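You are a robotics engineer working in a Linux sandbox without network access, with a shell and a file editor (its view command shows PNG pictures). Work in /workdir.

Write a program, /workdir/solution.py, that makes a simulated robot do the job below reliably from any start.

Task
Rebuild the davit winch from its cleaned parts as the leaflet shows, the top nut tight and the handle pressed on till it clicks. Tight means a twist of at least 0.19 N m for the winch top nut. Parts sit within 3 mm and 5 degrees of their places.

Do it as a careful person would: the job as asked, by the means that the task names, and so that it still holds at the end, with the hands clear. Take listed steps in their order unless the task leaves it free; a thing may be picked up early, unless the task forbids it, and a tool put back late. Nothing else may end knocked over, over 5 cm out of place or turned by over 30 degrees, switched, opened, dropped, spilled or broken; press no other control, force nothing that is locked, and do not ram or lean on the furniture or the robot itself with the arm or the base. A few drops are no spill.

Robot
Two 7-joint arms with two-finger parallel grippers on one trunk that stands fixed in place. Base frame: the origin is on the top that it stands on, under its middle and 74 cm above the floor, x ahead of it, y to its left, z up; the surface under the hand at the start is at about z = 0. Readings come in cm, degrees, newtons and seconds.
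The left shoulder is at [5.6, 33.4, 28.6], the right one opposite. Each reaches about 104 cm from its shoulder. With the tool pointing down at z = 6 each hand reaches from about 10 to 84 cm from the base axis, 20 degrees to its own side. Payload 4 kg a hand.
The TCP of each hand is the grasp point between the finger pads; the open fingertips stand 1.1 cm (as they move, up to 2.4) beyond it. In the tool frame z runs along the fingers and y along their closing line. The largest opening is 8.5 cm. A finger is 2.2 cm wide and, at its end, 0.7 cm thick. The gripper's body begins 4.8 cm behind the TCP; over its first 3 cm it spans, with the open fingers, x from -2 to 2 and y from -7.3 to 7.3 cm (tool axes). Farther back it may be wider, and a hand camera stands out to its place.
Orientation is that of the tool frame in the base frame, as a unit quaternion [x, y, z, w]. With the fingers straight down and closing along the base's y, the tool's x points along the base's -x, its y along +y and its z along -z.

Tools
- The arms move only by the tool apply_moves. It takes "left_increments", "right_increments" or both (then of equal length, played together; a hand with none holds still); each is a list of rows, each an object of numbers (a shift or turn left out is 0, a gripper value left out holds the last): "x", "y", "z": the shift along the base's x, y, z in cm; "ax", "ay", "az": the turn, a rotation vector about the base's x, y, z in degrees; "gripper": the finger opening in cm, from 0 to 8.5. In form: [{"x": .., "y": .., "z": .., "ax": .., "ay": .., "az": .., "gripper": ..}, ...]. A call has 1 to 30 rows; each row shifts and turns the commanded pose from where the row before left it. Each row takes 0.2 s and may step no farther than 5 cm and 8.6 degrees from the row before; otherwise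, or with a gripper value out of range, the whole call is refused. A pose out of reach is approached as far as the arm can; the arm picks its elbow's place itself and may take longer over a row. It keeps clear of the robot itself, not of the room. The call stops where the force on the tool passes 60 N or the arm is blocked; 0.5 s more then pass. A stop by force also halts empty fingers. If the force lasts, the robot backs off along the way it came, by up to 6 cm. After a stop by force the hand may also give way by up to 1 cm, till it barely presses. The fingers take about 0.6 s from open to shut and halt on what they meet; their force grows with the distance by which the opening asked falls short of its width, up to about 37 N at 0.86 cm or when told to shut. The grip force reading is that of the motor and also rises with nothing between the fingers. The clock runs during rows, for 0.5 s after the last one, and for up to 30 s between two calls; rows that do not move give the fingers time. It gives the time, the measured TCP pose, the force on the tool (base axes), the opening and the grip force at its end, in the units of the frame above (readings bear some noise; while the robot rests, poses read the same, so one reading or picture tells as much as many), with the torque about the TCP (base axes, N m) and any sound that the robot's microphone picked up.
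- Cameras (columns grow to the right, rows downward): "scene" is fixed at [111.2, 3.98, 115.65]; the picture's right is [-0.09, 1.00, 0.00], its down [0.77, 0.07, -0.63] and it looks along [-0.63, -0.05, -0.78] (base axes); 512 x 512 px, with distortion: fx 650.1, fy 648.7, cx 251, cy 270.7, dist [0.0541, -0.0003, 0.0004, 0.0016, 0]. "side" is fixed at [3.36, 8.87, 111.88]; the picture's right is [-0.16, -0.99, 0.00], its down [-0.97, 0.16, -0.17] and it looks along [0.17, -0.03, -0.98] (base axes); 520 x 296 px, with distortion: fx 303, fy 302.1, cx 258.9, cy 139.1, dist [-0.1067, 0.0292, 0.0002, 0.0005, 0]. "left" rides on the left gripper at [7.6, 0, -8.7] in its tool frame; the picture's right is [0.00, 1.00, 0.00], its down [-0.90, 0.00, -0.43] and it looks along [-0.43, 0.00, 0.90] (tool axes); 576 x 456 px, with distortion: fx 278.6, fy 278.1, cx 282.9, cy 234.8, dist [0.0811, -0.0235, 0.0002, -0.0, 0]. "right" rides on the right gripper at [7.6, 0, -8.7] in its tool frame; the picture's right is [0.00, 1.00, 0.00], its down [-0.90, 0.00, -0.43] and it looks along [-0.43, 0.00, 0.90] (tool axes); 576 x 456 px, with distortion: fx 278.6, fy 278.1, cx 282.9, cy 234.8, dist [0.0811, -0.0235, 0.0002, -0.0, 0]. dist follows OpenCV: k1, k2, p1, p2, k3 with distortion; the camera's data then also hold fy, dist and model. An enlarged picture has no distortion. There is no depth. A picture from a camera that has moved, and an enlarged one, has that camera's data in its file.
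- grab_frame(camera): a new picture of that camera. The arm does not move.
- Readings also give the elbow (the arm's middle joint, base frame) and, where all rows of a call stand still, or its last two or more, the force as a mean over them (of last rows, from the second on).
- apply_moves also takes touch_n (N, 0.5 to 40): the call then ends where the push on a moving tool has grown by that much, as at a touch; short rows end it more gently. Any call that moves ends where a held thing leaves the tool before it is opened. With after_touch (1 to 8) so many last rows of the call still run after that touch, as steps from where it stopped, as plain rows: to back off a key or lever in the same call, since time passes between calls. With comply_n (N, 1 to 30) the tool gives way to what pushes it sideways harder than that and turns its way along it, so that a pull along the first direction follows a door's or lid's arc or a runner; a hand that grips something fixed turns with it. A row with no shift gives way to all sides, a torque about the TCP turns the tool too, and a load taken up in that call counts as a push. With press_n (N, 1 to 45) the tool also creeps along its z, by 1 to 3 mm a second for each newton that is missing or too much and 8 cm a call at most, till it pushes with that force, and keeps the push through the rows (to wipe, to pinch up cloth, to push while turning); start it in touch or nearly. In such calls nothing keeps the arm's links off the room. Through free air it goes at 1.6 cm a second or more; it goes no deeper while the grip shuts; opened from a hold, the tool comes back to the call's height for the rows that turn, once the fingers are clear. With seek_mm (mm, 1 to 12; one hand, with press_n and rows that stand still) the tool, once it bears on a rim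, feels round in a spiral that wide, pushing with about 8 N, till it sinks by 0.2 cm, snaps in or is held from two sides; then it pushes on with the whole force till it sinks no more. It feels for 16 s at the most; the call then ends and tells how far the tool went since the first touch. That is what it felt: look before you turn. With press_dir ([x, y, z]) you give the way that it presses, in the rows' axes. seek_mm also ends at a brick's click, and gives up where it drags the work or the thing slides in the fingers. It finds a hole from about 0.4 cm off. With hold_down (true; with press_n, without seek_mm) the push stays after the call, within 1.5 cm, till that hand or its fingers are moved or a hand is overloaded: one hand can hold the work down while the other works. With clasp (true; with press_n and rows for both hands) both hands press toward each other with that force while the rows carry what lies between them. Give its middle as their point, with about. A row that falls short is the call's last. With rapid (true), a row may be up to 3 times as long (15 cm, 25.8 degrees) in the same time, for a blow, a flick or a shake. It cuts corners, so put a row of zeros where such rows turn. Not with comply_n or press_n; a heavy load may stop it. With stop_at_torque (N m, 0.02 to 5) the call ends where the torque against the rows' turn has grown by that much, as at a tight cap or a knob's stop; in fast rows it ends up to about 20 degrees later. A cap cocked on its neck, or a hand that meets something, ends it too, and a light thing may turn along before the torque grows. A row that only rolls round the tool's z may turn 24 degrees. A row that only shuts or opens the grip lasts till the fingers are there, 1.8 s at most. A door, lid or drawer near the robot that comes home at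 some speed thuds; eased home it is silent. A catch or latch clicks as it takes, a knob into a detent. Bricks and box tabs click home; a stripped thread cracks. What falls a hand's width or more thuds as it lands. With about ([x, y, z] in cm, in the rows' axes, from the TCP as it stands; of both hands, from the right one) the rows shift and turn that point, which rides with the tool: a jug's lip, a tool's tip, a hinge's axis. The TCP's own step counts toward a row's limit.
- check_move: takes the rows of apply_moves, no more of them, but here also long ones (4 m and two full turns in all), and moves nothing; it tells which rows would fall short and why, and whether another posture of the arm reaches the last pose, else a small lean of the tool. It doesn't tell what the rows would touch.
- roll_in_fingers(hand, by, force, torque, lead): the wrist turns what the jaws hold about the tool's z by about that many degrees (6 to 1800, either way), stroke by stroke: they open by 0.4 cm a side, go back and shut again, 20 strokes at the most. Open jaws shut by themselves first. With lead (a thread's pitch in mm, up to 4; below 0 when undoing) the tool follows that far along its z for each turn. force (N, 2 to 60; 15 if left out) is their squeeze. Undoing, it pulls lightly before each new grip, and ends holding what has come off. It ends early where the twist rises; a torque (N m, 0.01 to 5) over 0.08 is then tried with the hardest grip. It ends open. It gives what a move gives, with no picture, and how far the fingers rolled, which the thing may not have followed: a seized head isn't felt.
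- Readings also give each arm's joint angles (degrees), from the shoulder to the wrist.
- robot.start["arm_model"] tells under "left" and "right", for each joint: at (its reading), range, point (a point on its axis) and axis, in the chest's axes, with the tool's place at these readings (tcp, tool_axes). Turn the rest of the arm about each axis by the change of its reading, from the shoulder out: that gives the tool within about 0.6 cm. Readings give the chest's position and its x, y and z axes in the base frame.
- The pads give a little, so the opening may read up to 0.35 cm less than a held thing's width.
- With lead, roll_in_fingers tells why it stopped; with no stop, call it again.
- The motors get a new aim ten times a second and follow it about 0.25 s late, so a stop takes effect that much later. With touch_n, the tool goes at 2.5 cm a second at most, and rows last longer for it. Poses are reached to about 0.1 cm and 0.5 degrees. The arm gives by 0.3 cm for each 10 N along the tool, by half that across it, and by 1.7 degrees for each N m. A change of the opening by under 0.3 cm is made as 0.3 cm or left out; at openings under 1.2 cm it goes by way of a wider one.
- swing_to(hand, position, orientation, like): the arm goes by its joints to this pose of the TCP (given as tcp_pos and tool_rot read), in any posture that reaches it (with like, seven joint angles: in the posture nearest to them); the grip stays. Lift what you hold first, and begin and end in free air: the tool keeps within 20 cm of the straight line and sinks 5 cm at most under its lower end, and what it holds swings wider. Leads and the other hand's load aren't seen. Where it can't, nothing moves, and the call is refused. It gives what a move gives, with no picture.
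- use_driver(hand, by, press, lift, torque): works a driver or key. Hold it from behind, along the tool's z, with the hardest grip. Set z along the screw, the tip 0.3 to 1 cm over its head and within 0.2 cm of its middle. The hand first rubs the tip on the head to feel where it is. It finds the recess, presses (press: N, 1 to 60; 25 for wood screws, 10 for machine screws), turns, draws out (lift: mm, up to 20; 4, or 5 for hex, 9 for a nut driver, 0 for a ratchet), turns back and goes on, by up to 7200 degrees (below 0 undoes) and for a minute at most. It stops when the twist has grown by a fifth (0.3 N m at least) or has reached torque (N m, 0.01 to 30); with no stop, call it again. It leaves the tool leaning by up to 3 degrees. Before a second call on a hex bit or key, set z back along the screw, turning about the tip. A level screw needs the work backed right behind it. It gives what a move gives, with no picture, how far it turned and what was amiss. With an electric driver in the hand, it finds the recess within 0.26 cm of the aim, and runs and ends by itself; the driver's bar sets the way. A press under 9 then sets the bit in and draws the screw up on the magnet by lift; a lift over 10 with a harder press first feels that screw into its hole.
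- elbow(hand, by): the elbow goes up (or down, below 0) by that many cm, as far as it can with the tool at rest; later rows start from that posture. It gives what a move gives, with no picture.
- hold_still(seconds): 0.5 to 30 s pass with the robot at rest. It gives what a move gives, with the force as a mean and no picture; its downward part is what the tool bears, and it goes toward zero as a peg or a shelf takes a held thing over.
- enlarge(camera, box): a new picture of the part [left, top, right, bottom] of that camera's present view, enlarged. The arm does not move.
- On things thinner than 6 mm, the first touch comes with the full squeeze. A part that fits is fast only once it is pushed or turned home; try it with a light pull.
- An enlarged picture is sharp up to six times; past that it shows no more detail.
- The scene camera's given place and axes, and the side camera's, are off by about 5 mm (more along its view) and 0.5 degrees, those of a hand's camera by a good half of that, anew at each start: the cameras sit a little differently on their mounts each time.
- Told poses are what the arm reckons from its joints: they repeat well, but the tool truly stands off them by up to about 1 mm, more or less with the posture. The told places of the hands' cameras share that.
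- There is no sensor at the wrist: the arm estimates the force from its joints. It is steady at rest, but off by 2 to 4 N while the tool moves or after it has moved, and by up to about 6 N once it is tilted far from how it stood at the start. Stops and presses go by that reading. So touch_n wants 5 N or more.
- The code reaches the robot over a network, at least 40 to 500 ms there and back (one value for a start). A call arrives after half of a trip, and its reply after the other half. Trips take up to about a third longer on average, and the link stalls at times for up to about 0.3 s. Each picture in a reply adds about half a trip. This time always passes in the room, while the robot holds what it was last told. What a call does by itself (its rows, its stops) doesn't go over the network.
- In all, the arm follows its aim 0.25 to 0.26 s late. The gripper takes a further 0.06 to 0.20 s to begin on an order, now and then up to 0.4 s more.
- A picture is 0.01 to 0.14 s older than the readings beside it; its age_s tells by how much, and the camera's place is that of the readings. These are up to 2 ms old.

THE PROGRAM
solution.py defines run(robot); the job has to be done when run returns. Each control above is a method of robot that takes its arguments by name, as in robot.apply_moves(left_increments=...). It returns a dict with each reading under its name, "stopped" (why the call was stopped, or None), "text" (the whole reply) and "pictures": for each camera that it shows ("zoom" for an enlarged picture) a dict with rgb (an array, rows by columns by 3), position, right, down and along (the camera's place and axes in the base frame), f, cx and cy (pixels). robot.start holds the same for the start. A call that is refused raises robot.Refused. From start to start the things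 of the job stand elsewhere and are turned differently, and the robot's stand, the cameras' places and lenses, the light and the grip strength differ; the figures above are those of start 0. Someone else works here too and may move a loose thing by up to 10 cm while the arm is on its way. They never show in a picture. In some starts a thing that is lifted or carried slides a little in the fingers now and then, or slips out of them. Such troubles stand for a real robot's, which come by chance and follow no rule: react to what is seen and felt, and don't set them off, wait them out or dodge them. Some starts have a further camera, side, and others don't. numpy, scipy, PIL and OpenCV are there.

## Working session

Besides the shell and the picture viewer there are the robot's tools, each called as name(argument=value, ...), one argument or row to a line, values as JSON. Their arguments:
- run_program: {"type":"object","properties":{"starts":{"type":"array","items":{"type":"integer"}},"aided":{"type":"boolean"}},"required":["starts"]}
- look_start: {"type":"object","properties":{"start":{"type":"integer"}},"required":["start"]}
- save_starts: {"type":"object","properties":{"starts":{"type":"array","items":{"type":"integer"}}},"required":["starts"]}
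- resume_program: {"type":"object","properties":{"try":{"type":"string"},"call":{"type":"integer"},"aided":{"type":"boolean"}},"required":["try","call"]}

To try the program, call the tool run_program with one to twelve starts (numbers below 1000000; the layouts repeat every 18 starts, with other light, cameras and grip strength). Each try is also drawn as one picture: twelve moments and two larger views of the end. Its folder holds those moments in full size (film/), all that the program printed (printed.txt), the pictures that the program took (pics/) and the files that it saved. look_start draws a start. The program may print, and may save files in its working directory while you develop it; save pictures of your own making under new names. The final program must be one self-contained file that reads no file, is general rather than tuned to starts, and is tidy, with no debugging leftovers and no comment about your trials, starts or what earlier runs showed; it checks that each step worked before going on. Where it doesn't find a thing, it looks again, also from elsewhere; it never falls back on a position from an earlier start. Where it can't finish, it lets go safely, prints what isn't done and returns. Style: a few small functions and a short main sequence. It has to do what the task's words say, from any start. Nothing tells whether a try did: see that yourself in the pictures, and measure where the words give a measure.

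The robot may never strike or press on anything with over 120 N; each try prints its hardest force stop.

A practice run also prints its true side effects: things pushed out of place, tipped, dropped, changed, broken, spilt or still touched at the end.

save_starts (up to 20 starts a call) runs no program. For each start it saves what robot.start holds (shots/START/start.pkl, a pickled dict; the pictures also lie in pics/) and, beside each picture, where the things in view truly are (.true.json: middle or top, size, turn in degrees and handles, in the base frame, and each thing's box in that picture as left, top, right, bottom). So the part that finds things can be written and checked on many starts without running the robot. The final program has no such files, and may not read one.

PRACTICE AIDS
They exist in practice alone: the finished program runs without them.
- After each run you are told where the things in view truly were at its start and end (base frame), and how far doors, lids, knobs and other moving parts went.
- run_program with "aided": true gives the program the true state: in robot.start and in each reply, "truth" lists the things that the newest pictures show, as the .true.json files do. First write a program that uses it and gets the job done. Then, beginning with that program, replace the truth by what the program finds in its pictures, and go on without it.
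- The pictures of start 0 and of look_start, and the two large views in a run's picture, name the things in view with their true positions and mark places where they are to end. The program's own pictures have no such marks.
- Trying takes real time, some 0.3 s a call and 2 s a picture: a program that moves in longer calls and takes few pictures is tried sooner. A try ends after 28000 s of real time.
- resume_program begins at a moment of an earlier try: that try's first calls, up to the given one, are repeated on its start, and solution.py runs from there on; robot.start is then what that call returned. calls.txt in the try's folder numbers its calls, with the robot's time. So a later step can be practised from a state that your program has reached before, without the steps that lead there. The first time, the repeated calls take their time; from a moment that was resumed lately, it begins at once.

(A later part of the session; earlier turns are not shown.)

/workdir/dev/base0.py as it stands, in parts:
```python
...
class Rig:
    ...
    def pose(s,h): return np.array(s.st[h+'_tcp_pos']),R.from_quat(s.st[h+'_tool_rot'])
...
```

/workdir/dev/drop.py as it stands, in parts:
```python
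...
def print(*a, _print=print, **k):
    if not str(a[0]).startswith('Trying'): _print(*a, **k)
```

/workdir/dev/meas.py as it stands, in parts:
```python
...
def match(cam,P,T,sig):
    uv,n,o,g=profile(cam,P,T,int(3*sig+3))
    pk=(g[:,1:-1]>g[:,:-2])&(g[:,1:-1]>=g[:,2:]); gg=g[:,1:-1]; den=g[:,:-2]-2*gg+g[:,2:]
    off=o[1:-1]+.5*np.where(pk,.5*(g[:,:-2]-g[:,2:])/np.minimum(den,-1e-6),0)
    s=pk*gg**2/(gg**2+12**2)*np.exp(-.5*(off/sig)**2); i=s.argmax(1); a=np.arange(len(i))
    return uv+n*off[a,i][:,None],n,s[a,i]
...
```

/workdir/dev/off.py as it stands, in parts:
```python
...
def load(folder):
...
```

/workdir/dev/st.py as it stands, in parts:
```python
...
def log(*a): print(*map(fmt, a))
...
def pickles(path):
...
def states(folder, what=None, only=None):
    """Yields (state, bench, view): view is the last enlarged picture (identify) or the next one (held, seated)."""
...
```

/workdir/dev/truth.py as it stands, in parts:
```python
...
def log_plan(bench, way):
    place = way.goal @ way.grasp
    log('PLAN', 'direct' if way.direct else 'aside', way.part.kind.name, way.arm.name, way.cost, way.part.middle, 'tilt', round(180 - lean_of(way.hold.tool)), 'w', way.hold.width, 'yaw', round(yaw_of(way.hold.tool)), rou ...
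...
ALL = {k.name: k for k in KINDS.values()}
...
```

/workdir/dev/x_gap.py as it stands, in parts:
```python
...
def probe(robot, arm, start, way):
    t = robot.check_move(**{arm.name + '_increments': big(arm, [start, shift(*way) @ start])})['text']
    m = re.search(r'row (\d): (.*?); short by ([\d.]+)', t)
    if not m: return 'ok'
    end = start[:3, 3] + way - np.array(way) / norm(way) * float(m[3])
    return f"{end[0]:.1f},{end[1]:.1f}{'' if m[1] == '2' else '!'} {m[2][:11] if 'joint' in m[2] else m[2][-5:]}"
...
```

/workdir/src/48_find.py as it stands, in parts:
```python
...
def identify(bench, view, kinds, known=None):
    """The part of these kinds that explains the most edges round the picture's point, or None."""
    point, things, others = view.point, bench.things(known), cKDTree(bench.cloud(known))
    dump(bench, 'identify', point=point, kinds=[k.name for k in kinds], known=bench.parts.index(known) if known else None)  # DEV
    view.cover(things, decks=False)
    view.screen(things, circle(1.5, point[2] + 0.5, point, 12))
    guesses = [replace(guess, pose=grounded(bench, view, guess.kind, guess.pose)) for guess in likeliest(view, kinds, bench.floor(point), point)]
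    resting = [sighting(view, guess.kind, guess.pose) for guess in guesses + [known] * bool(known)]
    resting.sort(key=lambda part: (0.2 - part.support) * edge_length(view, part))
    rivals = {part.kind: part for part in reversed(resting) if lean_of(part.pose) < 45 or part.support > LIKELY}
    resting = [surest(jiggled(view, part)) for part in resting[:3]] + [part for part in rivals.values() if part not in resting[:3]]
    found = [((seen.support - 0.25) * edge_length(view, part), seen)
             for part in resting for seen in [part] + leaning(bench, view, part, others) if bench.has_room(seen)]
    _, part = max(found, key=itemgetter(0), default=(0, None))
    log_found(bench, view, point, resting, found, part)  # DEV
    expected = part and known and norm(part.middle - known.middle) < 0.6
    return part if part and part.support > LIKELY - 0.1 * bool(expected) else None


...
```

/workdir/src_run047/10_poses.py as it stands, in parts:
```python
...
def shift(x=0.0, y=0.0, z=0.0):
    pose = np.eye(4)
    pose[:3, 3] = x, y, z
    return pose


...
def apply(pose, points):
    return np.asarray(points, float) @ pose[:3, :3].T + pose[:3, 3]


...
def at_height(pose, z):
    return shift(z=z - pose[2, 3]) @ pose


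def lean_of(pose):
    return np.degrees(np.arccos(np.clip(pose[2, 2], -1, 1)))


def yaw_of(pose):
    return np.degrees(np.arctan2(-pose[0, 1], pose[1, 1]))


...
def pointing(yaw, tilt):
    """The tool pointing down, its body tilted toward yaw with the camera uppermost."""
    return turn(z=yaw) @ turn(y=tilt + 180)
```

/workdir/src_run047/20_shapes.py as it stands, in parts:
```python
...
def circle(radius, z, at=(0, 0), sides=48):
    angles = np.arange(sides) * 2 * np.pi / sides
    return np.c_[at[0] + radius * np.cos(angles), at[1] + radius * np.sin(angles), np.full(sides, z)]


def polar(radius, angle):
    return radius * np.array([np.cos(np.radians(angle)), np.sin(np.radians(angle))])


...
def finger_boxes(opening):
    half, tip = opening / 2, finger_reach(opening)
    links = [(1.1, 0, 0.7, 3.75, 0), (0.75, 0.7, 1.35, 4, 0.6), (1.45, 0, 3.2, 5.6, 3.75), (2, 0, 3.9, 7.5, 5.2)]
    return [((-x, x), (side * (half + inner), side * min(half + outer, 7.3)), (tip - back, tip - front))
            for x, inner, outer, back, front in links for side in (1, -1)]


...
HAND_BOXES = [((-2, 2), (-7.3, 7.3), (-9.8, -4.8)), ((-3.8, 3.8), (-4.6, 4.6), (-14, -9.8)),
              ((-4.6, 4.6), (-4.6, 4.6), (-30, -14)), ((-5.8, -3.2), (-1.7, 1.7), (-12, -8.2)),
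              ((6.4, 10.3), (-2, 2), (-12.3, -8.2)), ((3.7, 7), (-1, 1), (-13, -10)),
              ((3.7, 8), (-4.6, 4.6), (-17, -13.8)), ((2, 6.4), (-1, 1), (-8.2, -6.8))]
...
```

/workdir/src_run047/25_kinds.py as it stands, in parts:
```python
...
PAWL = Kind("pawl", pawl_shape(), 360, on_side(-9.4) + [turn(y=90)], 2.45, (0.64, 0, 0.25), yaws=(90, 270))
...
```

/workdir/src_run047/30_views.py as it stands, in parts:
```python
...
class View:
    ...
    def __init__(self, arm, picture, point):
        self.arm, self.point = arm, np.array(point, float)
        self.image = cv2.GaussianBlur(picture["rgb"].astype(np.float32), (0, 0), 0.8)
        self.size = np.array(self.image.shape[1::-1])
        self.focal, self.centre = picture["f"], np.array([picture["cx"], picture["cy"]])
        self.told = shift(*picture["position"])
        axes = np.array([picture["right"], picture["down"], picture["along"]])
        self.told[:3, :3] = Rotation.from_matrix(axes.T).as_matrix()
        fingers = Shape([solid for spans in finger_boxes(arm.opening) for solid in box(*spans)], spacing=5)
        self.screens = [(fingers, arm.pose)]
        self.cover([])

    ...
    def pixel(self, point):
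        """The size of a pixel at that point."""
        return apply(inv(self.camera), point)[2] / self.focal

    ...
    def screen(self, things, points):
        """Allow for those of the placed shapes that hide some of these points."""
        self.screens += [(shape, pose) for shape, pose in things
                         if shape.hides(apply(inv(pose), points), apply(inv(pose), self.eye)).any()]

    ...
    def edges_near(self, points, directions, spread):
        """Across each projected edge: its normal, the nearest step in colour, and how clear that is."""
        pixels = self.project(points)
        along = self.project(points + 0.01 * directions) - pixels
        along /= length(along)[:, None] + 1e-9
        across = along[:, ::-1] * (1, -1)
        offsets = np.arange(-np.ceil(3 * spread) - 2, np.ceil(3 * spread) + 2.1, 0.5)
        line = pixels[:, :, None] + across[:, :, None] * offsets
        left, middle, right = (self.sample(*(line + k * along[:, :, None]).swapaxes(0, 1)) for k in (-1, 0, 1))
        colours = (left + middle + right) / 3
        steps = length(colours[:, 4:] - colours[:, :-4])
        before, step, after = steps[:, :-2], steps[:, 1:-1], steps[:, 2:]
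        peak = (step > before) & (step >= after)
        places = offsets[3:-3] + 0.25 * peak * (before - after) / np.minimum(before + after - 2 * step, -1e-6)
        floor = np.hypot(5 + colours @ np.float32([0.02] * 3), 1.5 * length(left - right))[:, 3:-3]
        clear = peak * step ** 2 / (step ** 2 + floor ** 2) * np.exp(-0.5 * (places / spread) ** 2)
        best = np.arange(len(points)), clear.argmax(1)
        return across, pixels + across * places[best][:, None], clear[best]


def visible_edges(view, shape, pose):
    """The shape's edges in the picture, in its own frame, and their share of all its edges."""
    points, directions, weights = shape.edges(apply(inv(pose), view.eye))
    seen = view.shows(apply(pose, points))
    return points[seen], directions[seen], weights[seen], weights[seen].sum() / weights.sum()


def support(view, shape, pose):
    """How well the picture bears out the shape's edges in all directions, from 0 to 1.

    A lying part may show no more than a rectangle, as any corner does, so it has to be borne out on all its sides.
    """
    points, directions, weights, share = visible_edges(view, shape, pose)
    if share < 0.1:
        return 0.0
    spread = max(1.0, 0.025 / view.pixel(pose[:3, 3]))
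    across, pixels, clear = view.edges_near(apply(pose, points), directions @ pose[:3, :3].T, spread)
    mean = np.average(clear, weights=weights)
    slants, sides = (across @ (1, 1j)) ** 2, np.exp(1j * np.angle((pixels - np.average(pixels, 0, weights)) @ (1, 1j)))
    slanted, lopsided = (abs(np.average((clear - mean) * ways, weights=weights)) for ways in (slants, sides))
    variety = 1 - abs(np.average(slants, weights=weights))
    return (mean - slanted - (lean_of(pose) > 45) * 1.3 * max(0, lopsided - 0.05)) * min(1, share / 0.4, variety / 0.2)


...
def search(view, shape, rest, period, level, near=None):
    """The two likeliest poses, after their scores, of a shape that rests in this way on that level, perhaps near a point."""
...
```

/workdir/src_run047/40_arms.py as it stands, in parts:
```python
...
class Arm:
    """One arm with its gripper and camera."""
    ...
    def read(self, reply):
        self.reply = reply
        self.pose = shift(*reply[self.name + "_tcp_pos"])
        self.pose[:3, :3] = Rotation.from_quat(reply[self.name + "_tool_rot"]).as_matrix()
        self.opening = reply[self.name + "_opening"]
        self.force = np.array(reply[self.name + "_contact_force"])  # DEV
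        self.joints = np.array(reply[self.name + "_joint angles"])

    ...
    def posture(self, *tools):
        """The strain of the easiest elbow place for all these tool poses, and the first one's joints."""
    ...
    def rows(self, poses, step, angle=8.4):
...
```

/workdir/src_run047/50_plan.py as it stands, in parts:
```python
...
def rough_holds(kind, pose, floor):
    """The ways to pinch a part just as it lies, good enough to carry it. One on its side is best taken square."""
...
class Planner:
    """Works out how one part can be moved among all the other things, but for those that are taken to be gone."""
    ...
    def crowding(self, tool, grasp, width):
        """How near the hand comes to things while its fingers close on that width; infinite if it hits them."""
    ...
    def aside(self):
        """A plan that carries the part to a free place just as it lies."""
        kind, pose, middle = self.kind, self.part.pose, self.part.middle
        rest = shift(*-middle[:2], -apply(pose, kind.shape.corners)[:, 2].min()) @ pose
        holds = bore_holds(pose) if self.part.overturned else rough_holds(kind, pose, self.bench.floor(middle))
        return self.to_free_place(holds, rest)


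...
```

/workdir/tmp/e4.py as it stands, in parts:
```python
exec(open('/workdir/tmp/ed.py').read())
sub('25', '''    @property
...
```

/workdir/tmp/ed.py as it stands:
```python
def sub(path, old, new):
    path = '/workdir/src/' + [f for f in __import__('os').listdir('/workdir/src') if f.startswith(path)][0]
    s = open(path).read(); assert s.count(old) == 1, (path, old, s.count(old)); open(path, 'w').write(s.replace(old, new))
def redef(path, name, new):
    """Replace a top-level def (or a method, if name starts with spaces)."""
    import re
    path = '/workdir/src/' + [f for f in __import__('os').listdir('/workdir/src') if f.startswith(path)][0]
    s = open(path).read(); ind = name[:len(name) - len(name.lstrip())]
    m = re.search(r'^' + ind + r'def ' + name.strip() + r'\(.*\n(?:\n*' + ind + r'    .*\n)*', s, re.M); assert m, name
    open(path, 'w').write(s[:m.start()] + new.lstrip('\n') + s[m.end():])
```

```bash
cd /workdir && cat > tmp/c1.py <<'E'
exec(open('/workdir/dev/st.py').read())
import re
out = pickle.load(open('/workdir/runs/049_start152/probe.pkl','rb'))
start = next(pickles('/workdir/runs/048_start152/rec.pkl'))[2]
arm = Arm(types.SimpleNamespace(start=start), 'left'); print(arm.shoulder)
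res=[]
for op, az, yaw, tilt, z, t in out:
    m = re.search(r'\(row (\d+): ([^;]*); short by ([\d.]+)', t)
    if not m: print('none', t[:100]); continue
    k, why, short = int(m[1]), m[2], float(m[3])
    if k == 1: continue
    r = 15 - 0.4*(k-1) + short
    tool = shift(*(arm.shoulder[:2] + polar(r, az)), z) @ pointing(yaw, tilt)
    gaps=[]
    for spans in finger_boxes(op) + HAND_BOXES:
        pts = np.array(list(product(*[np.linspace(*s, 9) for s in spans])))
        gaps.append(norm(apply(tool, pts)[:, :2] - arm.shoulder[:2], axis=1).min())
    res.append((z, op, tilt, round(yaw-az), r, min(gaps[:2]), min(gaps[2:4]), min(gaps[4:8]), min(gaps[8:]), why[-12:]))
res.sort()
for r in res[::5]: print(*[f'{v:.1f}' if not isinstance(v,str) else v for v in r])
E
OMP_NUM_THREADS=1 python3 tmp/c1.py
```

```text
[ 6.01 32.99 28.6 ]
2.8 1.9 38.0 -22.0 7.1 4.4 4.9 6.3 3.6 robot's body
2.8 1.9 38.0 0.0 6.7 4.5 5.3 6.5 3.6 robot's body
2.8 1.9 38.0 36.0 7.0 4.1 4.4 5.3 3.4 robot's body
2.8 1.9 45.0 -26.0 6.7 3.8 4.3 5.9 4.6 robot's body
2.8 1.9 45.0 -6.0 6.2 3.7 4.5 6.1 4.7 robot's body
2.8 1.9 45.0 6.0 6.1 3.6 4.4 6.0 4.6 robot's body
2.8 1.9 52.0 -34.0 6.9 3.9 4.1 5.9 6.1 robot's body
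2.8 1.9 52.0 1.0 6.2 3.7 4.6 6.4 6.3 robot's body
2.8 1.9 60.0 -28.0 7.1 4.0 4.5 6.7 8.3 robot's body
2.8 1.9 60.0 -9.0 6.6 3.9 4.6 7.0 8.5 robot's body
2.8 1.9 60.0 17.0 6.8 3.9 4.6 7.0 8.4 robot's body
2.8 1.9 60.0 33.0 7.1 4.0 4.3 6.4 8.1 robot's body
2.8 3.2 38.0 -1.0 6.7 4.6 5.5 6.6 3.6 robot's body
2.8 3.2 38.0 25.0 7.0 4.1 4.7 6.1 3.4 robot's body
2.8 3.2 45.0 -31.0 7.0 3.8 4.3 6.0 4.8 robot's body
2.8 3.2 45.0 -7.0 6.0 3.7 4.5 6.0 4.5 robot's body
2.8 3.2 45.0 34.0 7.0 3.8 4.2 5.8 4.7 robot's body
2.8 3.2 52.0 -24.0 6.7 3.6 4.3 6.3 6.3 robot's body
2.8 3.2 52.0 -6.0 6.3 3.9 4.7 6.6 6.4 robot's body
2.8 3.2 52.0 25.0 6.8 3.7 4.3 6.4 6.3 robot's body
2.8 3.2 52.0 31.0 7.0 3.7 4.2 6.2 6.3 robot's body
2.8 3.2 60.0 -22.0 7.1 4.0 4.7 7.1 8.6 robot's body
2.8 3.2 60.0 13.0 6.8 4.1 4.8 7.1 8.6 robot's body
2.8 3.2 60.0 24.0 6.9 3.8 4.5 6.8 8.3 robot's body
2.8 5.0 38.0 -28.0 7.0 4.0 4.7 6.1 3.4 robot's body
2.8 5.0 38.0 3.0 6.6 4.9 5.8 6.8 3.5 robot's body
2.8 5.0 38.0 24.0 14.2 11.1 11.6 12.9 10.6 he shoulder)
2.8 5.0 45.0 -26.0 7.0 4.0 4.7 6.4 4.9 robot's body
2.8 5.0 45.0 0.0 5.6 4.2 5.1 6.3 4.1 robot's body
2.8 5.0 45.0 22.0 6.6 3.9 4.6 6.3 4.7 robot's body
2.8 5.0 52.0 -19.0 6.8 4.1 4.9 6.9 6.6 robot's body
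2.8 5.0 52.0 -4.0 6.1 4.3 5.2 6.8 6.2 robot's body
2.8 5.0 52.0 25.0 6.9 3.9 4.6 6.7 6.4 robot's body
2.8 5.0 60.0 -18.0 7.0 4.3 5.1 7.4 8.6 robot's body
2.8 5.0 60.0 10.0 6.3 4.1 5.0 7.1 8.2 robot's body
2.8 5.0 60.0 22.0 6.8 4.0 4.7 7.0 8.3 robot's body
8.8 1.9 38.0 -31.0 7.8 5.0 5.3 6.4 4.1 robot's body
8.8 1.9 38.0 -10.0 7.4 4.9 5.6 7.0 4.2 robot's body
8.8 1.9 38.0 19.0 7.8 5.1 5.7 7.1 4.4 robot's body
8.8 1.9 38.0 31.0 7.7 4.9 5.2 6.3 4.0 robot's body
8.8 1.9 45.0 -7.0 7.7 5.2 5.9 7.6 6.2 robot's body
8.8 1.9 45.0 25.0 7.8 4.9 5.4 7.0 5.7 robot's body
8.8 1.9 52.0 -33.0 8.0 5.0 5.3 6.9 7.2 robot's body
8.8 1.9 52.0 -5.0 7.7 5.1 5.9 7.9 7.8 robot's body
8.8 1.9 52.0 1.0 7.4 4.9 5.7 7.6 7.5 robot's body
8.8 1.9 52.0 19.0 8.0 5.1 5.7 7.8 7.7 robot's body
8.8 1.9 60.0 -37.0 7.9 4.8 5.0 6.8 8.7 robot's body
8.8 1.9 60.0 -6.0 7.8 5.1 5.9 8.2 9.7 robot's body
8.8 1.9 60.0 10.0 7.9 5.2 5.9 8.2 9.7 robot's body
8.8 3.2 38.0 -27.0 8.1 5.1 5.6 7.0 4.5 robot's body
8.8 3.2 38.0 5.0 7.3 5.1 5.9 7.1 4.2 robot's body
8.8 3.2 38.0 38.0 8.2 5.0 5.3 6.2 4.6 robot's body
8.8 3.2 45.0 -20.0 8.0 5.1 5.8 7.5 6.1 robot's body
8.8 3.2 45.0 -9.0 7.7 5.2 6.0 7.6 6.1 robot's body
8.8 3.2 45.0 17.0 7.9 5.1 5.8 7.5 6.1 robot's body
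8.8 3.2 52.0 -6.0 7.7 5.2 6.0 7.9 7.8 robot's body
8.8 3.2 52.0 8.0 7.7 5.2 5.9 7.9 7.7 robot's body
8.8 3.2 52.0 39.0 8.5 5.1 5.4 6.9 7.5 robot's body
8.8 3.2 60.0 -14.0 8.1 5.3 6.0 8.4 9.8 robot's body
8.8 3.2 60.0 7.0 7.6 5.0 5.9 8.1 9.5 robot's body
8.8 3.2 60.0 21.0 8.0 5.0 5.6 8.0 9.5 robot's body
8.8 5.0 38.0 -12.0 7.4 5.2 6.0 7.2 4.2 robot's body
8.8 5.0 38.0 37.0 8.5 5.0 5.4 6.6 4.9 robot's body
8.8 5.0 45.0 -29.0 8.5 5.3 5.8 7.6 6.3 robot's body
8.8 5.0 45.0 2.0 6.6 4.9 5.9 7.1 5.1 robot's body
8.8 5.0 45.0 27.0 8.2 5.1 5.7 7.4 6.1 robot's body
8.8 5.0 52.0 -40.0 8.6 4.9 5.3 7.0 7.6 robot's body
8.8 5.0 52.0 -17.0 7.6 5.0 5.7 7.7 7.4 robot's body
8.8 5.0 52.0 -5.0 7.0 5.0 5.9 7.6 7.1 robot's body
8.8 5.0 52.0 13.0 7.5 5.1 5.9 7.8 7.4 robot's body
8.8 5.0 60.0 -32.0 8.6 5.2 5.7 8.1 9.6 robot's body
8.8 5.0 60.0 -16.0 7.9 5.2 6.0 8.3 9.5 robot's body
8.8 5.0 60.0 -2.0 7.0 5.1 6.1 8.0 8.9 robot's body
8.8 5.0 60.0 17.0 7.8 5.1 5.9 8.2 9.4 robot's body
```

```bash
cd /workdir && cat > tmp/c2.py <<'E'
exec(open('/workdir/dev/st.py').read())
for s,bench,view in states('048_start152','identify',[436,590]):
    part=bench.parts[s['known']]; 
    seen=identify(bench,view,[PAWL],part); part.pose=seen.pose
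    cv2.imwrite(f'/workdir/tmp/c{s["n"]}.png', view.rgb[...,::-1])
    pl=Planner(bench,part); arm=bench.arms[0]; rows=[]
    for h in rough_holds(PAWL,part.pose,0):
        tool=h.tool
        st=arm.posture(tool, at_height(tool, max(arm.carry, tool[2, 3] + 8)))[0]; cr=pl.crowding(tool, inv(h.pose)@h.tool, h.width)
        if st<np.inf: rows.append((round(h.width,2), round(yaw_of(tool)), round(180-lean_of(tool)), round(norm(tool[:2,3]-arm.shoulder[:2]),2), round(h.cost,1), round(st,1), round(cr,1)))
    for r in sorted(rows): print(*r)
E
OMP_NUM_THREADS=1 python3 tmp/c2.py | cut -c1-150 | awk '$7!="inf" || $1<1.3' | head -120
```

```text
  found 436 pawl 0.72 [-1.   32.48  0.7 ] lean 0 yaw 22 true pawl off [-0.   -0.02 -0.  ] tilt 180 yaw 21.0 | pawl:0.72 pawl:0.72 pawl:0.45 ev 5.05
1.17 -167 38 8.71 1.8 10.5 1.9
1.17 -167 38 8.91 1.4 9.7 1.9
1.17 -167 38 9.01 2.6 9.3 1.2
1.17 -167 38 9.46 2.6 7.7 1.1
1.17 -167 52 7.54 2.8 3.9 inf
1.17 -167 52 8.03 2.0 2.9 2.7
1.17 -167 52 8.13 2.8 2.7 0.6
1.17 -167 52 8.38 2.2 2.3 0.0
1.17 -167 52 8.53 1.2 2.1 0.7
1.17 -167 52 8.68 1.6 1.9 0.0
1.17 -167 52 8.98 1.9 1.5 0.0
1.17 -167 52 9.02 1.4 1.5 0.7
1.17 -167 52 9.27 2.7 1.2 0.0
1.17 -167 52 9.57 2.8 1.0 0.7
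1.17 -152 52 9.56 2.8 2.1 0.7
1.17 13 42 7.5 2.6 2.5 inf
1.17 13 42 7.95 2.7 1.8 2.0
1.17 13 42 8.0 1.7 1.7 0.7
1.17 13 42 8.24 1.8 1.4 0.2
1.17 13 42 8.49 0.9 1.2 0.7
1.17 13 42 8.54 1.5 1.2 0.0
1.17 13 42 8.84 2.0 0.9 0.0
1.17 13 42 8.99 1.5 0.9 0.7
1.17 13 42 9.09 2.6 0.8 0.0
1.17 13 42 9.49 2.7 0.7 0.7
1.17 28 42 7.65 2.6 3.8 inf
1.17 28 42 7.93 2.6 3.2 inf
1.17 28 42 8.11 1.3 2.9 1.9
1.17 28 42 8.25 1.7 2.7 2.0
1.17 28 42 8.53 1.5 2.3 0.2
1.17 28 42 8.58 0.9 2.3 0.7
1.17 28 42 8.82 1.9 2.0 0.0
1.17 28 42 9.05 1.6 1.8 0.7
1.17 28 42 9.1 2.7 1.8 0.0
1.17 28 42 9.48 2.7 1.6 0.7
2.23 -32 42 8.06 4.3 2.4 2.3
2.23 148 52 8.13 4.4 4.0 2.3
  found 590 pawl 0.75 [-0.66 33.05  0.7 ] lean 0 yaw 38 true pawl off [-0.06  0.05  0.  ] tilt 180 yaw 38.0 | pawl:0.75 pawl:0.75 pawl:0.44 ev 3.80
2.26 -18 42 7.91 4.0 1.8 2.2
```

```bash
cd /workdir && cat > tmp/c3.py <<'E'
exec(open('/workdir/dev/st.py').read())
for s,bench,view in states('048_start152','identify',[436]):
    part=bench.parts[s['known']]; 
    seen=identify(bench,view,[PAWL],part); part.pose=seen.pose
    pl=Planner(bench,part); e=Planner.easiest
    def ea(self,holds,targets):
        p=e(self,holds,targets)
        if len(holds)>50: print(len(holds),[(round(yaw_of(t)),round(c,1)) for t,c in targets], targets[0][0][:3,3].round(1) if targets else None, p.cost)
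        return p
    Planner.easiest=ea
    t=time.time(); p=pl.aside(); print(time.time()-t); log_plan(bench,p)
E
OMP_NUM_THREADS=1 python3 tmp/c3.py | sed 's/np.float64//g' | cut -c1-400
```

```text
  found 436 pawl 0.72 [-1.   32.48  0.7 ] lean 0 yaw 22 true pawl off [-0.   -0.02 -0.  ] tilt 180 yaw 21.0 | pawl:0.72 pawl:0.72 pawl:0.45 ev 5.05
1279 [(21, (4.8)), (51, (4.8)), (81, inf), (111, inf), (141, inf), (171, inf), (-159, inf), (-129, inf), (-99, inf), (-69, inf), (-39, (5.1)), (-9, (5.1))] [27.1 31.2  1.2] 13.720811314949362
1.8239738941192627
PLAN aside pawl left 13.72 [-1.   32.48  0.7 ] tilt 52 w 1.17 yaw -152 -122 [26.18 29.19  3.8 ] call 436 t 816.60
```

```bash
cd /workdir && cat tmp/u4.py; cat dev/reg.py; sed -n '/^def pawl_shape/,/^def /p' src/20_shapes.py; grep -n "core" src/*.py | cut -c1-170; grep -n HOVER src/*.py | cut -c1-200; grep -h "  found" runs/04[2-8]_*/log.txt | awk '{print}' | python3 -c "
import sys,re
for l in sys.stdin:
    m=re.match(r'\s+found (\d+) (.*?) ([\d.]+) \[(.*?)\] lean (\d+).*off \[(.*?)\]',l)
    if not m: continue
    p=list(map(float,m[4].split())); off=list(map(float,m[6].split()))
    if abs(p[0]-35.6)<9 and abs(p[1]-1)<9 and (int(m[5])>20 or max(map(abs,off))>0.4): print(l[:150].rstrip())
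"
```

```text
exec(open('/workdir/dev/st.py').read())
for a in sys.argv[1:]:
    f,*only=a.split(':')
    for s,b,v in states(f,'identify',[int(x) for x in only]):
        t=time.time(); identify(b,v,[ALL[k] for k in s['kinds']],b.parts[s['known']] if s['known'] is not None else None)
# regression of identify on recorded dumps: python3 dev/reg.py RUNFOLDER ; prints only what changed against the log
exec(open('/workdir/dev/st.py').read())
import re
f=sys.argv[1]; old={}
for l in open(f'/workdir/runs/{f}/log.txt'):
    m=re.match(r'  (found|reject) (\d+) (.*?) (-?\d\.\d\d) \[(.*?)\] lean (\d+)',l)
    if m: old[int(m[2])]=(m[1],m[3],float(m[4]),np.array(m[5].split(),float),int(m[6]))
def log_found(bench, view, point, resting, found, part):
    global last; last=part
k=0
for s,b,v in states(f,'identify'):
    identify(b,v,[ALL[k] for k in s['kinds']],b.parts[s['known']] if s['known'] is not None else None); p=last; o=old.get(b.robot.n); k+=1
    ok=bool(p and p.support>LIKELY); was=bool(o and o[0]=='found')
    if ok!=was or ok and (p.kind.name!=o[1] or norm(p.middle-o[3])>.15 or abs(p.support-o[2])>.1 and p.kind.gain==1):
        print(f,s['n'],'known' if s['known'] is not None else '',o and (o[1],o[2],o[3].tolist(),o[4]),'->',p and (p.kind.name,round(p.support,2).item(),p.middle.round(2).tolist(),round(lean_of(p.pose))))
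print(f,k,'done')
def pawl_shape():
    outline = [(1.83, 0.285)] + [polar(0.585, angle) for angle in np.linspace(80, 280, 17)] + [(1.83, -0.285)]
    return Shape(slab(outline, 0, 1.4), [(0, 0, 0.283)], [circle(0.283, 1.4)] * 2, [circle(0.283, 0)], spacing=0.1)


def drum_shape():
src/25_kinds.py:8:    at one of the tilts, and at one of the yaws or at any. If only a piece of it is fit to be pinched, that is its core.
src/25_kinds.py:20:    core: list = None
src/25_kinds.py:37:CARRIER = Kind("carrier", carrier_shape(), 120, (turn(x=180),), 3.52, (0, 0, 0.65), core=rod((1.76, 0.4), (1.76, 1.85)), gain=1.2)
src/25_kinds.py:42:            core=rod((2.9, 8.2), (2.9, 10.3)), neck=(0, 5.7, 4.82, 72), gain=1.25)
src/25_kinds.py:46:              core=box((6.5, 8.5), (-0.83, 0.83), (0.45, 1.37)), neck=(15, 3.5, 2.52, 80))
src/30_views.py:166:def edge_scores(view, shape, pose, eye, window):
src/30_views.py:182:    """The two likeliest poses, after their scores, of a shape that rests in this way on that level, perhaps near a point."""
src/30_views.py:190:        scores = edge_scores(view, shape, turn(z=yaw) @ rest, eye, window)
src/30_views.py:191:        peaks = np.argwhere((scores >= cv2.dilate(scores, np.ones((19, 19)))) & (scores > 0.5 * scores.max()))
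src/30_views.py:192:        found += [(scores[i, j], view.grid[window][i, j], yaw) for i, j in peaks]
src/30_views.py:193:    for score, place, yaw in sorted(found, key=itemgetter(0), reverse=True):
src/30_views.py:195:            best.append((score, place, yaw))
src/30_views.py:196:    return [(score, shift(*place) @ turn(z=yaw) @ rest) for score, place, yaw in best]
src/48_find.py:119:    guesses = [Part(kind, pose, score) for kind in kinds for rest, period in kind.rests
src/48_find.py:120:               for score, pose in search(view, kind.shape, rest, period, level, near)]
src/50_plan.py:66:    core = apply(pose, np.vstack(kind.core[0]) if kind.core else kind.shape.corners)
src/50_plan.py:67:    widths, holds = np.array([np.ptp(core[:, :2] @ polar(1, yaw + 90)) for yaw in range(180)]), []
src/50_plan.py:69:        width, points = widths[yaw % 180], apply(turn(z=-yaw), core)
src/50_plan.py:3:PLAY, STEEPEST, HOVER = 0.75, 63, shift(z=6)
src/50_plan.py:131:                  + min(1, norm(difference(arm.pose, HOVER @ hold.tool)) / 30), arm, hold)
src/60_handling.py:12:        arm.travel(HOVER @ tool, tool)
  found 340 handle 0.56 [38.71  9.39  4.88] lean 0 yaw 137 true handle off [ 0.11 -0.31 -0.82] tilt 7 yaw 135.0 | handle:0.56 handleL:0.42 handle:0.56
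  found 345 handle 0.63 [38.81  9.25  4.95] lean 0 yaw 135 true handle off [ 0.21 -0.45 -0.75] tilt 7 yaw 135.0 | handle:0.59 handle:0.63 handle:0.55
  found 404 pawl 0.63 [42.33  6.43  1.68] lean 90 yaw -143 true pawl off [-0.07 -0.07 -0.02] tilt 90 yaw -53.0 | pawlL:0.62 pawlL:0.63 pawl:0.26 beari
  found 409 pawl 0.75 [42.35  6.46  1.67] lean 90 yaw -144 true pawl off [-0.05 -0.04 -0.03] tilt 90 yaw -53.0 | pawlL:0.75 pawlL:0.74 pawl:0.29 ev 3.
  found 67 handle 0.43 [40.67  5.06  3.45] lean 87 yaw -146 true pedestal off [ 5.07 -1.34 -5.65] tilt 0 yaw -90.0 | handleL:0.37 handleL:0.37 handleL
  found 657 pawl 0.56 [29.06 -3.19  2.87] lean 39 yaw 12 true small gear off [-4.94  2.61 -1.03] tilt 0 yaw 41.0 | pawl:0.25 pawl:0.20 pawlL:0.20 ev 2
  found 662 pawl 0.47 [30.29 -5.87  2.94] lean 15 yaw -115 true small gear off [-3.71 -0.07 -0.96] tilt 0 yaw 41.0 | pawl:0.41 pawl:0.33 pawlL:0.26 ev
  found 820 pawl 0.40 [30.53 -6.39  2.73] lean 0 yaw -109 true small gear off [-3.47 -0.59 -1.17] tilt 0 yaw 41.0 | pawl:0.40 pawl:0.34 pawlL:0.25 ev
  found 836 pawl 0.56 [29.09 -3.17  2.87] lean 39 yaw 12 true small gear off [-4.91  2.63 -1.03] tilt 0 yaw 41.0 | pawl:0.25 pawlL:0.20 pawl:0.20 ev 2
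  found 841 pawl 0.46 [30.2  -5.86  2.98] lean 15 yaw -117 true small gear off [-3.8  -0.06 -0.92] tilt 0 yaw 41.0 | pawl:0.41 pawl:0.34 pawlL:0.29 ev
  found 1017 pawl 0.56 [29.06 -3.13  2.87] lean 39 yaw 12 true small gear off [-4.94  2.67 -1.03] tilt 0 yaw 41.0 | pawl:0.25 pawl:0.23 pawlL:0.20 ev
  found 1022 pawl 0.41 [30.83 -4.77  2.73] lean 0 yaw 54 true small gear off [-3.17  1.03 -1.17] tilt 0 yaw 41.0 | pawl:0.41 pawl:0.32 pawlL:0.27 ev 1
  found 1199 pawl 0.56 [29.08 -3.19  2.88] lean 39 yaw 12 true small gear off [-4.92  2.61 -1.02] tilt 0 yaw 41.0 | pawl:0.24 pawlL:0.21 pawl:0.19 ev
  found 1204 pawl 0.48 [30.29 -5.84  2.94] lean 16 yaw -115 true small gear off [-3.71 -0.04 -0.96] tilt 0 yaw 41.0 | pawl:0.46 pawl:0.42 pawlL:0.25 e
  found 339 pawl 0.40 [30.57  2.66  3.65] lean 90 yaw -12 true small gear off [-3.43 -1.54 -0.25] tilt 0 yaw -162.0 | pawlL:0.41 pawlL:0.40 pawl:0.24
  found 345 pawl 0.90 [33.36  8.78  2.51] lean 90 yaw -153 true pawl off [-0.04 -0.02 -0.19] tilt 90 yaw -63.0 | pawlL:0.72 pawlL:0.90 pawl:0.23 ev 6.
  found 403 pawl 0.66 [33.39  8.64  2.51] lean 90 yaw -153 true pawl off [-0.01 -0.16 -0.19] tilt 90 yaw -63.0 | pawl:0.44 pawlL:0.66 pawlL:0.34 ev 1.
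  found 482 pawl 0.44 [41.86  1.14  2.5 ] lean 90 yaw -1 true pawl off [ 5.06  3.34 -3.3 ] tilt 0 yaw 150.0 | pawlL:0.44 pawl:0.16 pawl:0.15 ev 1.63
  found 502 pawl 0.45 [41.84  1.48  2.92] lean 92 yaw -3 true pawl off [ 5.04  3.68 -2.88] tilt 0 yaw 150.0 | pawlL:0.32 pawlL:0.32 pawl:0.21 ev 1.85
  found 66 handle 0.44 [40.67  2.46  3.05] lean 88 yaw 135 true pedestal off [ 5.07  1.06 -6.05] tilt 0 yaw -90.0 | handleL:0.36 handle:0.30 handleL:0
  found 404 pawl 0.42 [30.34 -0.86  2.86] lean 10 yaw 112 true small gear off [-3.66  0.54 -1.04] tilt 0 yaw 146.0 | pawl:0.39 pawl:0.38 pawlL:0.38 ev
  found 435 pawl 0.42 [42.48 -4.74  2.51] lean 90 yaw -1 true small gear off [ 3.68 -6.14 -1.39] tilt 0 yaw 3.0 | pawlL:0.42 pawlL:0.26 pawl:0.19 ev 1
  found 769 top plate 0.56 [34.81 -2.14  5.5 ] lean 4 yaw 2 true small gear off [ 0.81 -0.74  1.6 ] tilt 0 yaw 146.0 | top pla:0.33 top pla:0.07 top p
  found 10 top plate 0.55 [35.49  1.43 15.01] lean 27 yaw -4 true top plate off [-0.01  0.03 -0.19] tilt 29 yaw -94.0 | top pla:0.55 top pla:0.08 top
  found 249 pawl 0.42 [30.81 -2.05  2.78] lean 10 yaw -53 true small gear off [-3.19 -0.65 -1.12] tilt 0 yaw 123.0 | pawl:0.38 pawl:0.36 pawlL:0.35 ev
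  found 511 pawl 0.46 [36.56  4.28  6.26] lean 90 yaw 142 true pawl off [-0.64  0.08  0.46] tilt 0 yaw 150.0 | pawlL:0.41 pawl:0.26 pawlL:0.29 ev 0.93
  found 663 pawl 0.42 [30.82 -2.06  2.78] lean 10 yaw -53 true small gear off [-3.18 -0.66 -1.12] tilt 0 yaw 123.0 | pawl:0.40 pawl:0.38 pawlL:0.32 ev
  found 665 pawl 0.51 [36.56  4.26  6.27] lean 90 yaw 142 true pawl off [-0.64  0.06  0.47] tilt 0 yaw 150.0 | pawlL:0.49 pawl:0.29 pawlL:0.29 ev 1.15
  found 742 pawl 0.41 [30.84 -2.05  2.77] lean 10 yaw -53 true small gear off [-3.16 -0.65 -1.13] tilt 0 yaw 123.0 | pawl:0.39 pawl:0.38 pawlL:0.35 ev
  found 744 pawl 0.51 [36.58  4.27  6.26] lean 90 yaw 142 true pawl off [-0.62  0.07  0.46] tilt 0 yaw 150.0 | pawlL:0.50 pawl:0.28 pawl:0.24 ev 1.13
  found 817 pawl 0.41 [30.84 -2.04  2.78] lean 10 yaw -53 true small gear off [-3.16 -0.64 -1.12] tilt 0 yaw 123.0 | pawl:0.39 pawl:0.37 pawlL:0.35 ev
  found 818 pawl 0.51 [36.56  4.24  6.26] lean 90 yaw 142 true pawl off [-0.64  0.04  0.46] tilt 0 yaw 150.0 | pawlL:0.51 pawl:0.27 pawlL:0.25 ev 1.15
```

```bash
cd /workdir && python3 - <<'E'
exec(open('tmp/ed.py').read())
sub('30', """        self.screens = [(fingers, arm.pose)]
""", """        self.screens, self.explained = [(fingers, arm.pose)], cKDTree(np.empty((0, 4)))
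""")
sub('30', """        return across, pixels + across * places[best][:, None], clear[best]
""", """        return across, pixels + across * places[best][:, None], clear[best]

    def traces(self, across, pixels):
        \"\"\"Edge points by place and slant, scaled so that those of one edge lie less than 1 apart.\"\"\"
        slants = (across @ (1, 1j)) ** 2
        return np.c_[pixels * self.pixel(self.point) / 0.2, 2 * slants.real, 2 * slants.imag]

    def explain(self, things):
        \"\"\"Note the edges of these placed shapes, so that no further part is made up of them.\"\"\"
        edges = [(apply(pose, points), directions @ pose[:3, :3].T) for shape, pose in things
                 for points, directions, *_ in [visible_edges(self, shape, pose)] if len(points)]
        self.explained = cKDTree(np.vstack([self.explained.data] + [self.traces(*self.edges_near(*edge, 2)[:2]) for edge in edges]))
""")
sub('30', """    mean = np.average(clear, weights=weights)
""", """    weights = weights * np.where(view.explained.query(view.traces(across, pixels))[0] < 1, 0.1, 1)
    mean = np.average(clear, weights=weights)
""")
sub('48', """    view.screen(things, circle(1.5, point[2] + 0.5, point, 12))
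""", """    view.screen(things, circle(1.5, point[2] + 0.5, point, 12))
    view.explain([] if known else things)
""")
E
cat dev/off.py | head -20
cat > dev/reg2.py <<'E'
# identify on searching dumps whose logged support was over 0.33: old -> new, split by true / phantom
exec(open('/workdir/dev/st.py').read())
import re
def log_found(bench, view, point, resting, found, part):
    global last; last=part
for f in sys.argv[1:]:
    old={}
    for l in open(f'/workdir/runs/{f}/log.txt'):
        m=re.match(r'  (found|reject) (\d+) (.*?) (-?\d\.\d\d) \[(.*?)\] lean (\d+) .*? true (.*?) off \[(.*?)\]',l)
        if m and float(m[4])>.33: old[int(m[2])]=(m[3],float(m[4]),m[3]==m[7] and norm(np.array(m[8].split(),float))<.7)
    T,P=[],[]
    for s,b,v in states(f,'identify',list(old) or [-1]):
        if s['known'] is not None: continue
        identify(b,v,[ALL[k] for k in s['kinds']]); p=last; o=old[s['n']]; q=p.support if p else 0
        if not o[2]: P.append(f"{s['n']}:{o[0][:4]} {o[1]:.2f}>{q:.2f}")
        else: T.append(f"{s['n']}:{o[0][:4]} {o[1]:.2f}>{q:.2f}{'' if p and p.kind.name==o[0] else '!'}" if abs(q-o[1])>.04 or p.kind.name!=o[0] else '.')
    print(f,'TRUE',*T); print('   PHANTOM',*P, flush=True)
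E
export OMP_NUM_THREADS=1; (time python3 dev/reg2.py 048_start152 045_start111 045_start112 > tmp/r1.txt) 2>&1 | grep real & python3 dev/reg2.py 045_start110 048_start148 042_start142 > tmp/r2.txt; wait; cat tmp/r1.txt tmp/r2.txt; ls runs | grep ^045
```

```text
# offline harness: load the sources and a recording
import glob, pickle, sys, time, types
exec(''.join(open(f).read() for f in sorted(glob.glob('/workdir/src/*.py'))))
def stream(path):
    out = []
    with open(path, 'rb') as f:
        while True:
            try: name, kw, o = pickle.load(f)
            except EOFError: return out
            for p in o.get('pictures', {}).values(): p['rgb'] = cv2.imdecode(p['rgb'], 1)
            out.append((name, kw, o))
def load(folder):
    log = stream(glob.glob(f'/workdir/runs/{folder}*/rec.pkl')[0])
    robot = types.SimpleNamespace(start=log[0][2])
    arms = {n: Arm(robot, n) for n in ('left', 'right')}
    views = []
    for i, (name, kw, o) in enumerate(log):
        if 'left_tcp_pos' in o:
            for a in arms.values(): a.read(o)
        if name == 'enlarge' and 'pictures' in o and kw['camera'] in arms:
real	2m11.152s
048_start152 TRUE . . . . . . . . . . . . . . . . .
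   PHANTOM 68:hand 0.38>0.16 243:pawl 0.37>0.24 249:pawl 0.42>0.25 503:pawl 0.39>0.24 510:pawl 0.40>0.25 511:pawl 0.46>0.17 638:pawl 0.37>0.37 657:pawl 0.37>0.23 663:pawl 0.42>0.25 665:pawl 0.51>0.30 717:pawl 0.36>0.36 736:pawl 0.35>0.24 742:pawl 0.41>0.30 744:pawl 0.51>0.23 810:pawl 0.38>0.25 817:pawl 0.41>0.29 818:pawl 0.51>0.21 875:pawl 0.39>0.32
045_start111 TRUE . . . . . . . . . . . . . . . . . .
   PHANTOM
045_start112 TRUE . . . . . . . . . . . . . . . . . . .
   PHANTOM 72:hand 0.36>0.14 78:hand 0.39>0.26
045_start110 TRUE . . . . . . . . . . . . . . . . . . .
   PHANTOM 81:pawl 0.44>0.44 124:pawl 0.38>0.22 562:pawl 0.38>0.27 572:pawl 0.38>0.23 608:pawl 0.46>0.00 627:pawl 0.42>0.27 631:pawl 0.41>0.07 640:pawl 0.36>0.27 641:pawl 0.42>0.07 642:pawl 0.37>0.21 644:pawl 0.34>0.12 657:pawl 0.56>0.13 729:pawl 0.43>0.00 731:pawl 0.37>0.00 742:pawl 0.38>0.26 803:pawl 0.43>0.36 807:pawl 0.41>0.24 816:pawl 0.38>0.25 817:pawl 0.41>0.15 820:pawl 0.40>0.32 821:pawl 0.34>0.19 826:pawl 0.34>0.22 836:pawl 0.56>0.16 908:pawl 0.45>0.00 910:pawl 0.35>0.00 921:pawl 0.36>0.26 985:pawl 0.42>0.29 986:pawl 0.42>0.24 997:pawl 0.39>0.25 998:pawl 0.39>0.10 1003:pawl 0.36>0.19 1017:pawl 0.56>0.06 1094:pawl 0.44>0.00 1095:pawl 0.34>0.00 1106:pawl 0.36>0.26 1160:pawl 0.45>0.00 1168:pawl 0.42>0.31 1172:pawl 0.42>0.14 1181:pawl 0.38>0.25 1182:pawl 0.41>0.13 1199:pawl 0.56>0.16 1289:pawl 0.43>0.00 1291:pawl 0.37>0.00 1302:pawl 0.37>0.25 1307:pawl 0.42>0.21
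048_start148 TRUE . . . . . . . . . . . . . . . .
   PHANTOM
042_start142 TRUE .
   PHANTOM
045_start108
045_start109
045_start110
045_start111
045_start112
045_start113
045_start114
045_start115
045_start119
045_start120
045_start121
045_start123
```

```bash
cd /workdir && export OMP_NUM_THREADS=1; python3 dev/reg2.py 045_start108 045_start109 045_start113 045_start114 045_start115 > tmp/r1.txt & python3 dev/reg2.py 045_start119 045_start120 045_start121 045_start123 > tmp/r2.txt; wait; cat tmp/r1.txt tmp/r2.txt | cut -c1-500
```

```text
045_start108 TRUE . . . . . . . . . . . . . . . . . . . . . .
   PHANTOM 123:hand 0.34>0.32 393:hand 0.37>0.26 398:hand 0.37>0.30 403:hand 0.35>0.16 688:hand 0.34>0.27 693:hand 0.38>0.17
045_start109 TRUE . . . . . . . . . . . . . . . . . . . . . . .
   PHANTOM 42:hand 0.35>0.35 67:hand 0.43>0.13
045_start113 TRUE . . . . . . . . . . . . . . . . . .
   PHANTOM 68:hand 0.39>0.14
045_start114 TRUE . . . . . . . . . . . . . . . . . .
   PHANTOM 79:hand 0.34>0.26
045_start115 TRUE . . . . . . . . . . . . . . . . .
   PHANTOM 70:hand 0.39>0.23
045_start119 TRUE . . . . . . . . . . . . . . . . . . . . . . .
   PHANTOM 62:hand 0.35>0.30 79:hand 0.38>0.23 386:pawl 0.39>0.24 392:pawl 0.38>0.25 394:pawl 0.37>0.04 437:pawl 0.35>0.00 439:pawl 0.38>0.00 477:pawl 0.38>0.23 480:pawl 0.37>0.04 482:pawl 0.44>0.12 484:pawl 0.40>0.14 485:pawl 0.34>0.23 491:pawl 0.34>0.18 494:pawl 0.37>0.05 502:pawl 0.45>0.05 513:pawl 0.39>0.21 515:pawl 0.39>0.21 516:pawl 0.39>0.16 517:pawl 0.58>0.10
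045_start120 TRUE . . . . . . . . . . . . . . . . 565:bear 0.72>0.00! . . . .
   PHANTOM 57:hand 0.34>0.27 66:hand 0.44>0.13
045_start121 TRUE . . . . . . . . . . . . . . . . . .
   PHANTOM 76:hand 0.40>0.23
045_start123 TRUE . . . . . . . . . . . . . . . . . . . .
   PHANTOM 331:pawl 0.35>0.35 403:pawl 0.35>0.23 404:pawl 0.42>0.25 405:pawl 0.34>0.23 406:pawl 0.35>0.21 407:pawl 0.35>0.21 408:pawl 0.35>0.24 409:pawl 0.34>0.22 410:pawl 0.34>0.24 411:pawl 0.34>0.22 413:pawl 0.34>0.21 414:pawl 0.35>0.22 434:pawl 0.39>0.25 435:pawl 0.42>0.08 442:pawl 0.36>0.35 464:pawl 0.37>0.00
```

```bash
cd /workdir && grep -v "^    play" runs/045_start120/log.txt | grep -B8 -A6 "found 565" | cut -c1-190;  grep -v "^    play" runs/045_start119/log.txt | grep -B1 -A5 "found 517" | cut -c1-190
```

```text
  reject 539 bearing 0.24 [41.68  6.72  3.77] lean 91 yaw -90 true pawl off [ 4.38  2.52 -2.03] tilt 0 yaw 151.0 | bearingL:0.24 bearingL:0.14 bearing:0.11 ev -0.12
  reject 540 bearing 0.13 [30.63  7.12  4.  ] lean 79 yaw 178 true small gear off [-3.27  2.92  0.1 ] tilt 0 yaw -26.0 | bearingL:0.10 bearingL:0.05 bearing:0.06 ev -1.79
  reject 545 bearing 0.17 [ 49.85 -41.15   1.75] lean 90 yaw 89 true top nut off [10.75 -0.45  1.15] tilt 0 yaw 76.0 | bearingL:0.14 bearingL:0.17 top nut:0.08 bearing:0.09 ev -1.46
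  reject 546 bearing 0.27 [ 74.68 -31.31   1.75] lean 90 yaw 3 true top plate off [29.08 -0.71 -0.55] tilt 0 yaw -90.0 | bearingL:0.27 bearingL:0.27 bearing:0.10 ev 0.34
  reject 547 bearing 0.22 [ 75.17 -33.72   1.75] lean 90 yaw -3 true top plate off [29.57 -3.12 -0.55] tilt 0 yaw -90.0 | bearingL:0.22 bearingL:0.22 bearing:0.12 ev -0.39
  reject 548 bearing 0.20 [ 49.87 -41.16   1.75] lean 90 yaw 90 true top nut off [10.77 -0.46  1.15] tilt 0 yaw 76.0 | bearingL:0.20 bearingL:0.15 top nut:0.07 bearing:0.05 ev -0.93
  reject 555 bearing 0.14 [16.45 39.21  1.73] lean 90 yaw -26 true small gear off [-17.45  35.01  -2.17] tilt 0 yaw -26.0 | bearingL:0.12 bearingL:0.14 bearing:0.07 ev -2.15
  reject 560 bearing 0.15 [16.9  38.13  1.75] lean 90 yaw -62 true small gear off [-17.    33.93  -2.15] tilt 0 yaw -26.0 | bearingL:0.15 bearingL:0.15 bearing:0.11 ev -1.85
  found 565 bearing 0.72 [61.52 30.5   1.3 ] lean 0 yaw 180 true bearing off [0.02 0.   0.  ] tilt 0 yaw -45.0 | bearing:0.72 bearingL:0.27 bearingL:0.24 ev 10.38
PLAN direct bearing left 1.18 [61.52 30.5   1.3 ] tilt 0 w 3.52 yaw -120 -120 [35.58  1.35 13.74] call 565 t 1174.80
  found 570 bearing 0.68 [61.56 30.49  1.34] lean 0 yaw -1 true bearing off [ 0.06 -0.01  0.04] tilt 0 yaw -45.0 | bearing:0.68 bearing:0.68 bearingL:0.32 ev 13.37
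  gripped 3.40 3.52
  held 581 bearing 0.63 [-0.01  0.05 -0.02  0.25  0.14 -0.52] true bearing off [0.01 0.01 0.09] tilt 0 yaw -44.0
  base [ 0.   -0.01  0.03 -0.02 -0.    0.08] 0.63
  lowered [ 0.04 -0.01  0.07  0.16  0.01  0.07] [-3.3  1.5  7.6]
  reject 516 pawl 0.39 [ 28.39 -10.73   2.51] lean 90 yaw 180 true small gear off [-5.01 -2.93 -1.39] tilt 0 yaw 101.0 | pawlL:0.39 pawl:0.26 pawl:0.23 ev 0.88
  found 517 pawl 0.58 [ 28.76 -10.52   2.87] lean 39 yaw -12 true small gear off [-4.64 -2.72 -1.03] tilt 0 yaw 101.0 | pawlL:0.39 pawl:0.23 pawl:0.22 ev 3.17
PLAN aside pawl left 10.10 [34.94 19.03  1.67] tilt 10 w 2.45 yaw 118 81 [35.4  13.16  3.51] call 517 t 893.20
  found 522 pawl 0.75 [34.77 18.94  1.68] lean 90 yaw -62 true pawl off [-0.03 -0.06 -0.02] tilt 90 yaw 27.0 | pawlL:0.75 pawl:0.30 pawlL:0.18 ev 4.65
  gripped 2.44 2.45
PLAN direct pawl left 3.83 [26.89 20.58  1.84] tilt 38 w 2.45 yaw 60 -180 [31.12 -4.94  7.87] call 534 t 938.30
  found 540 pawl 0.81 [26.87 20.54  1.9 ] lean 0 yaw 148 true pawl off [ 0.07  0.04 -0.  ] tilt 180 yaw 150.0 | pawl:0.81 pawl:0.81 pawl:0.40 ev 5.82
```

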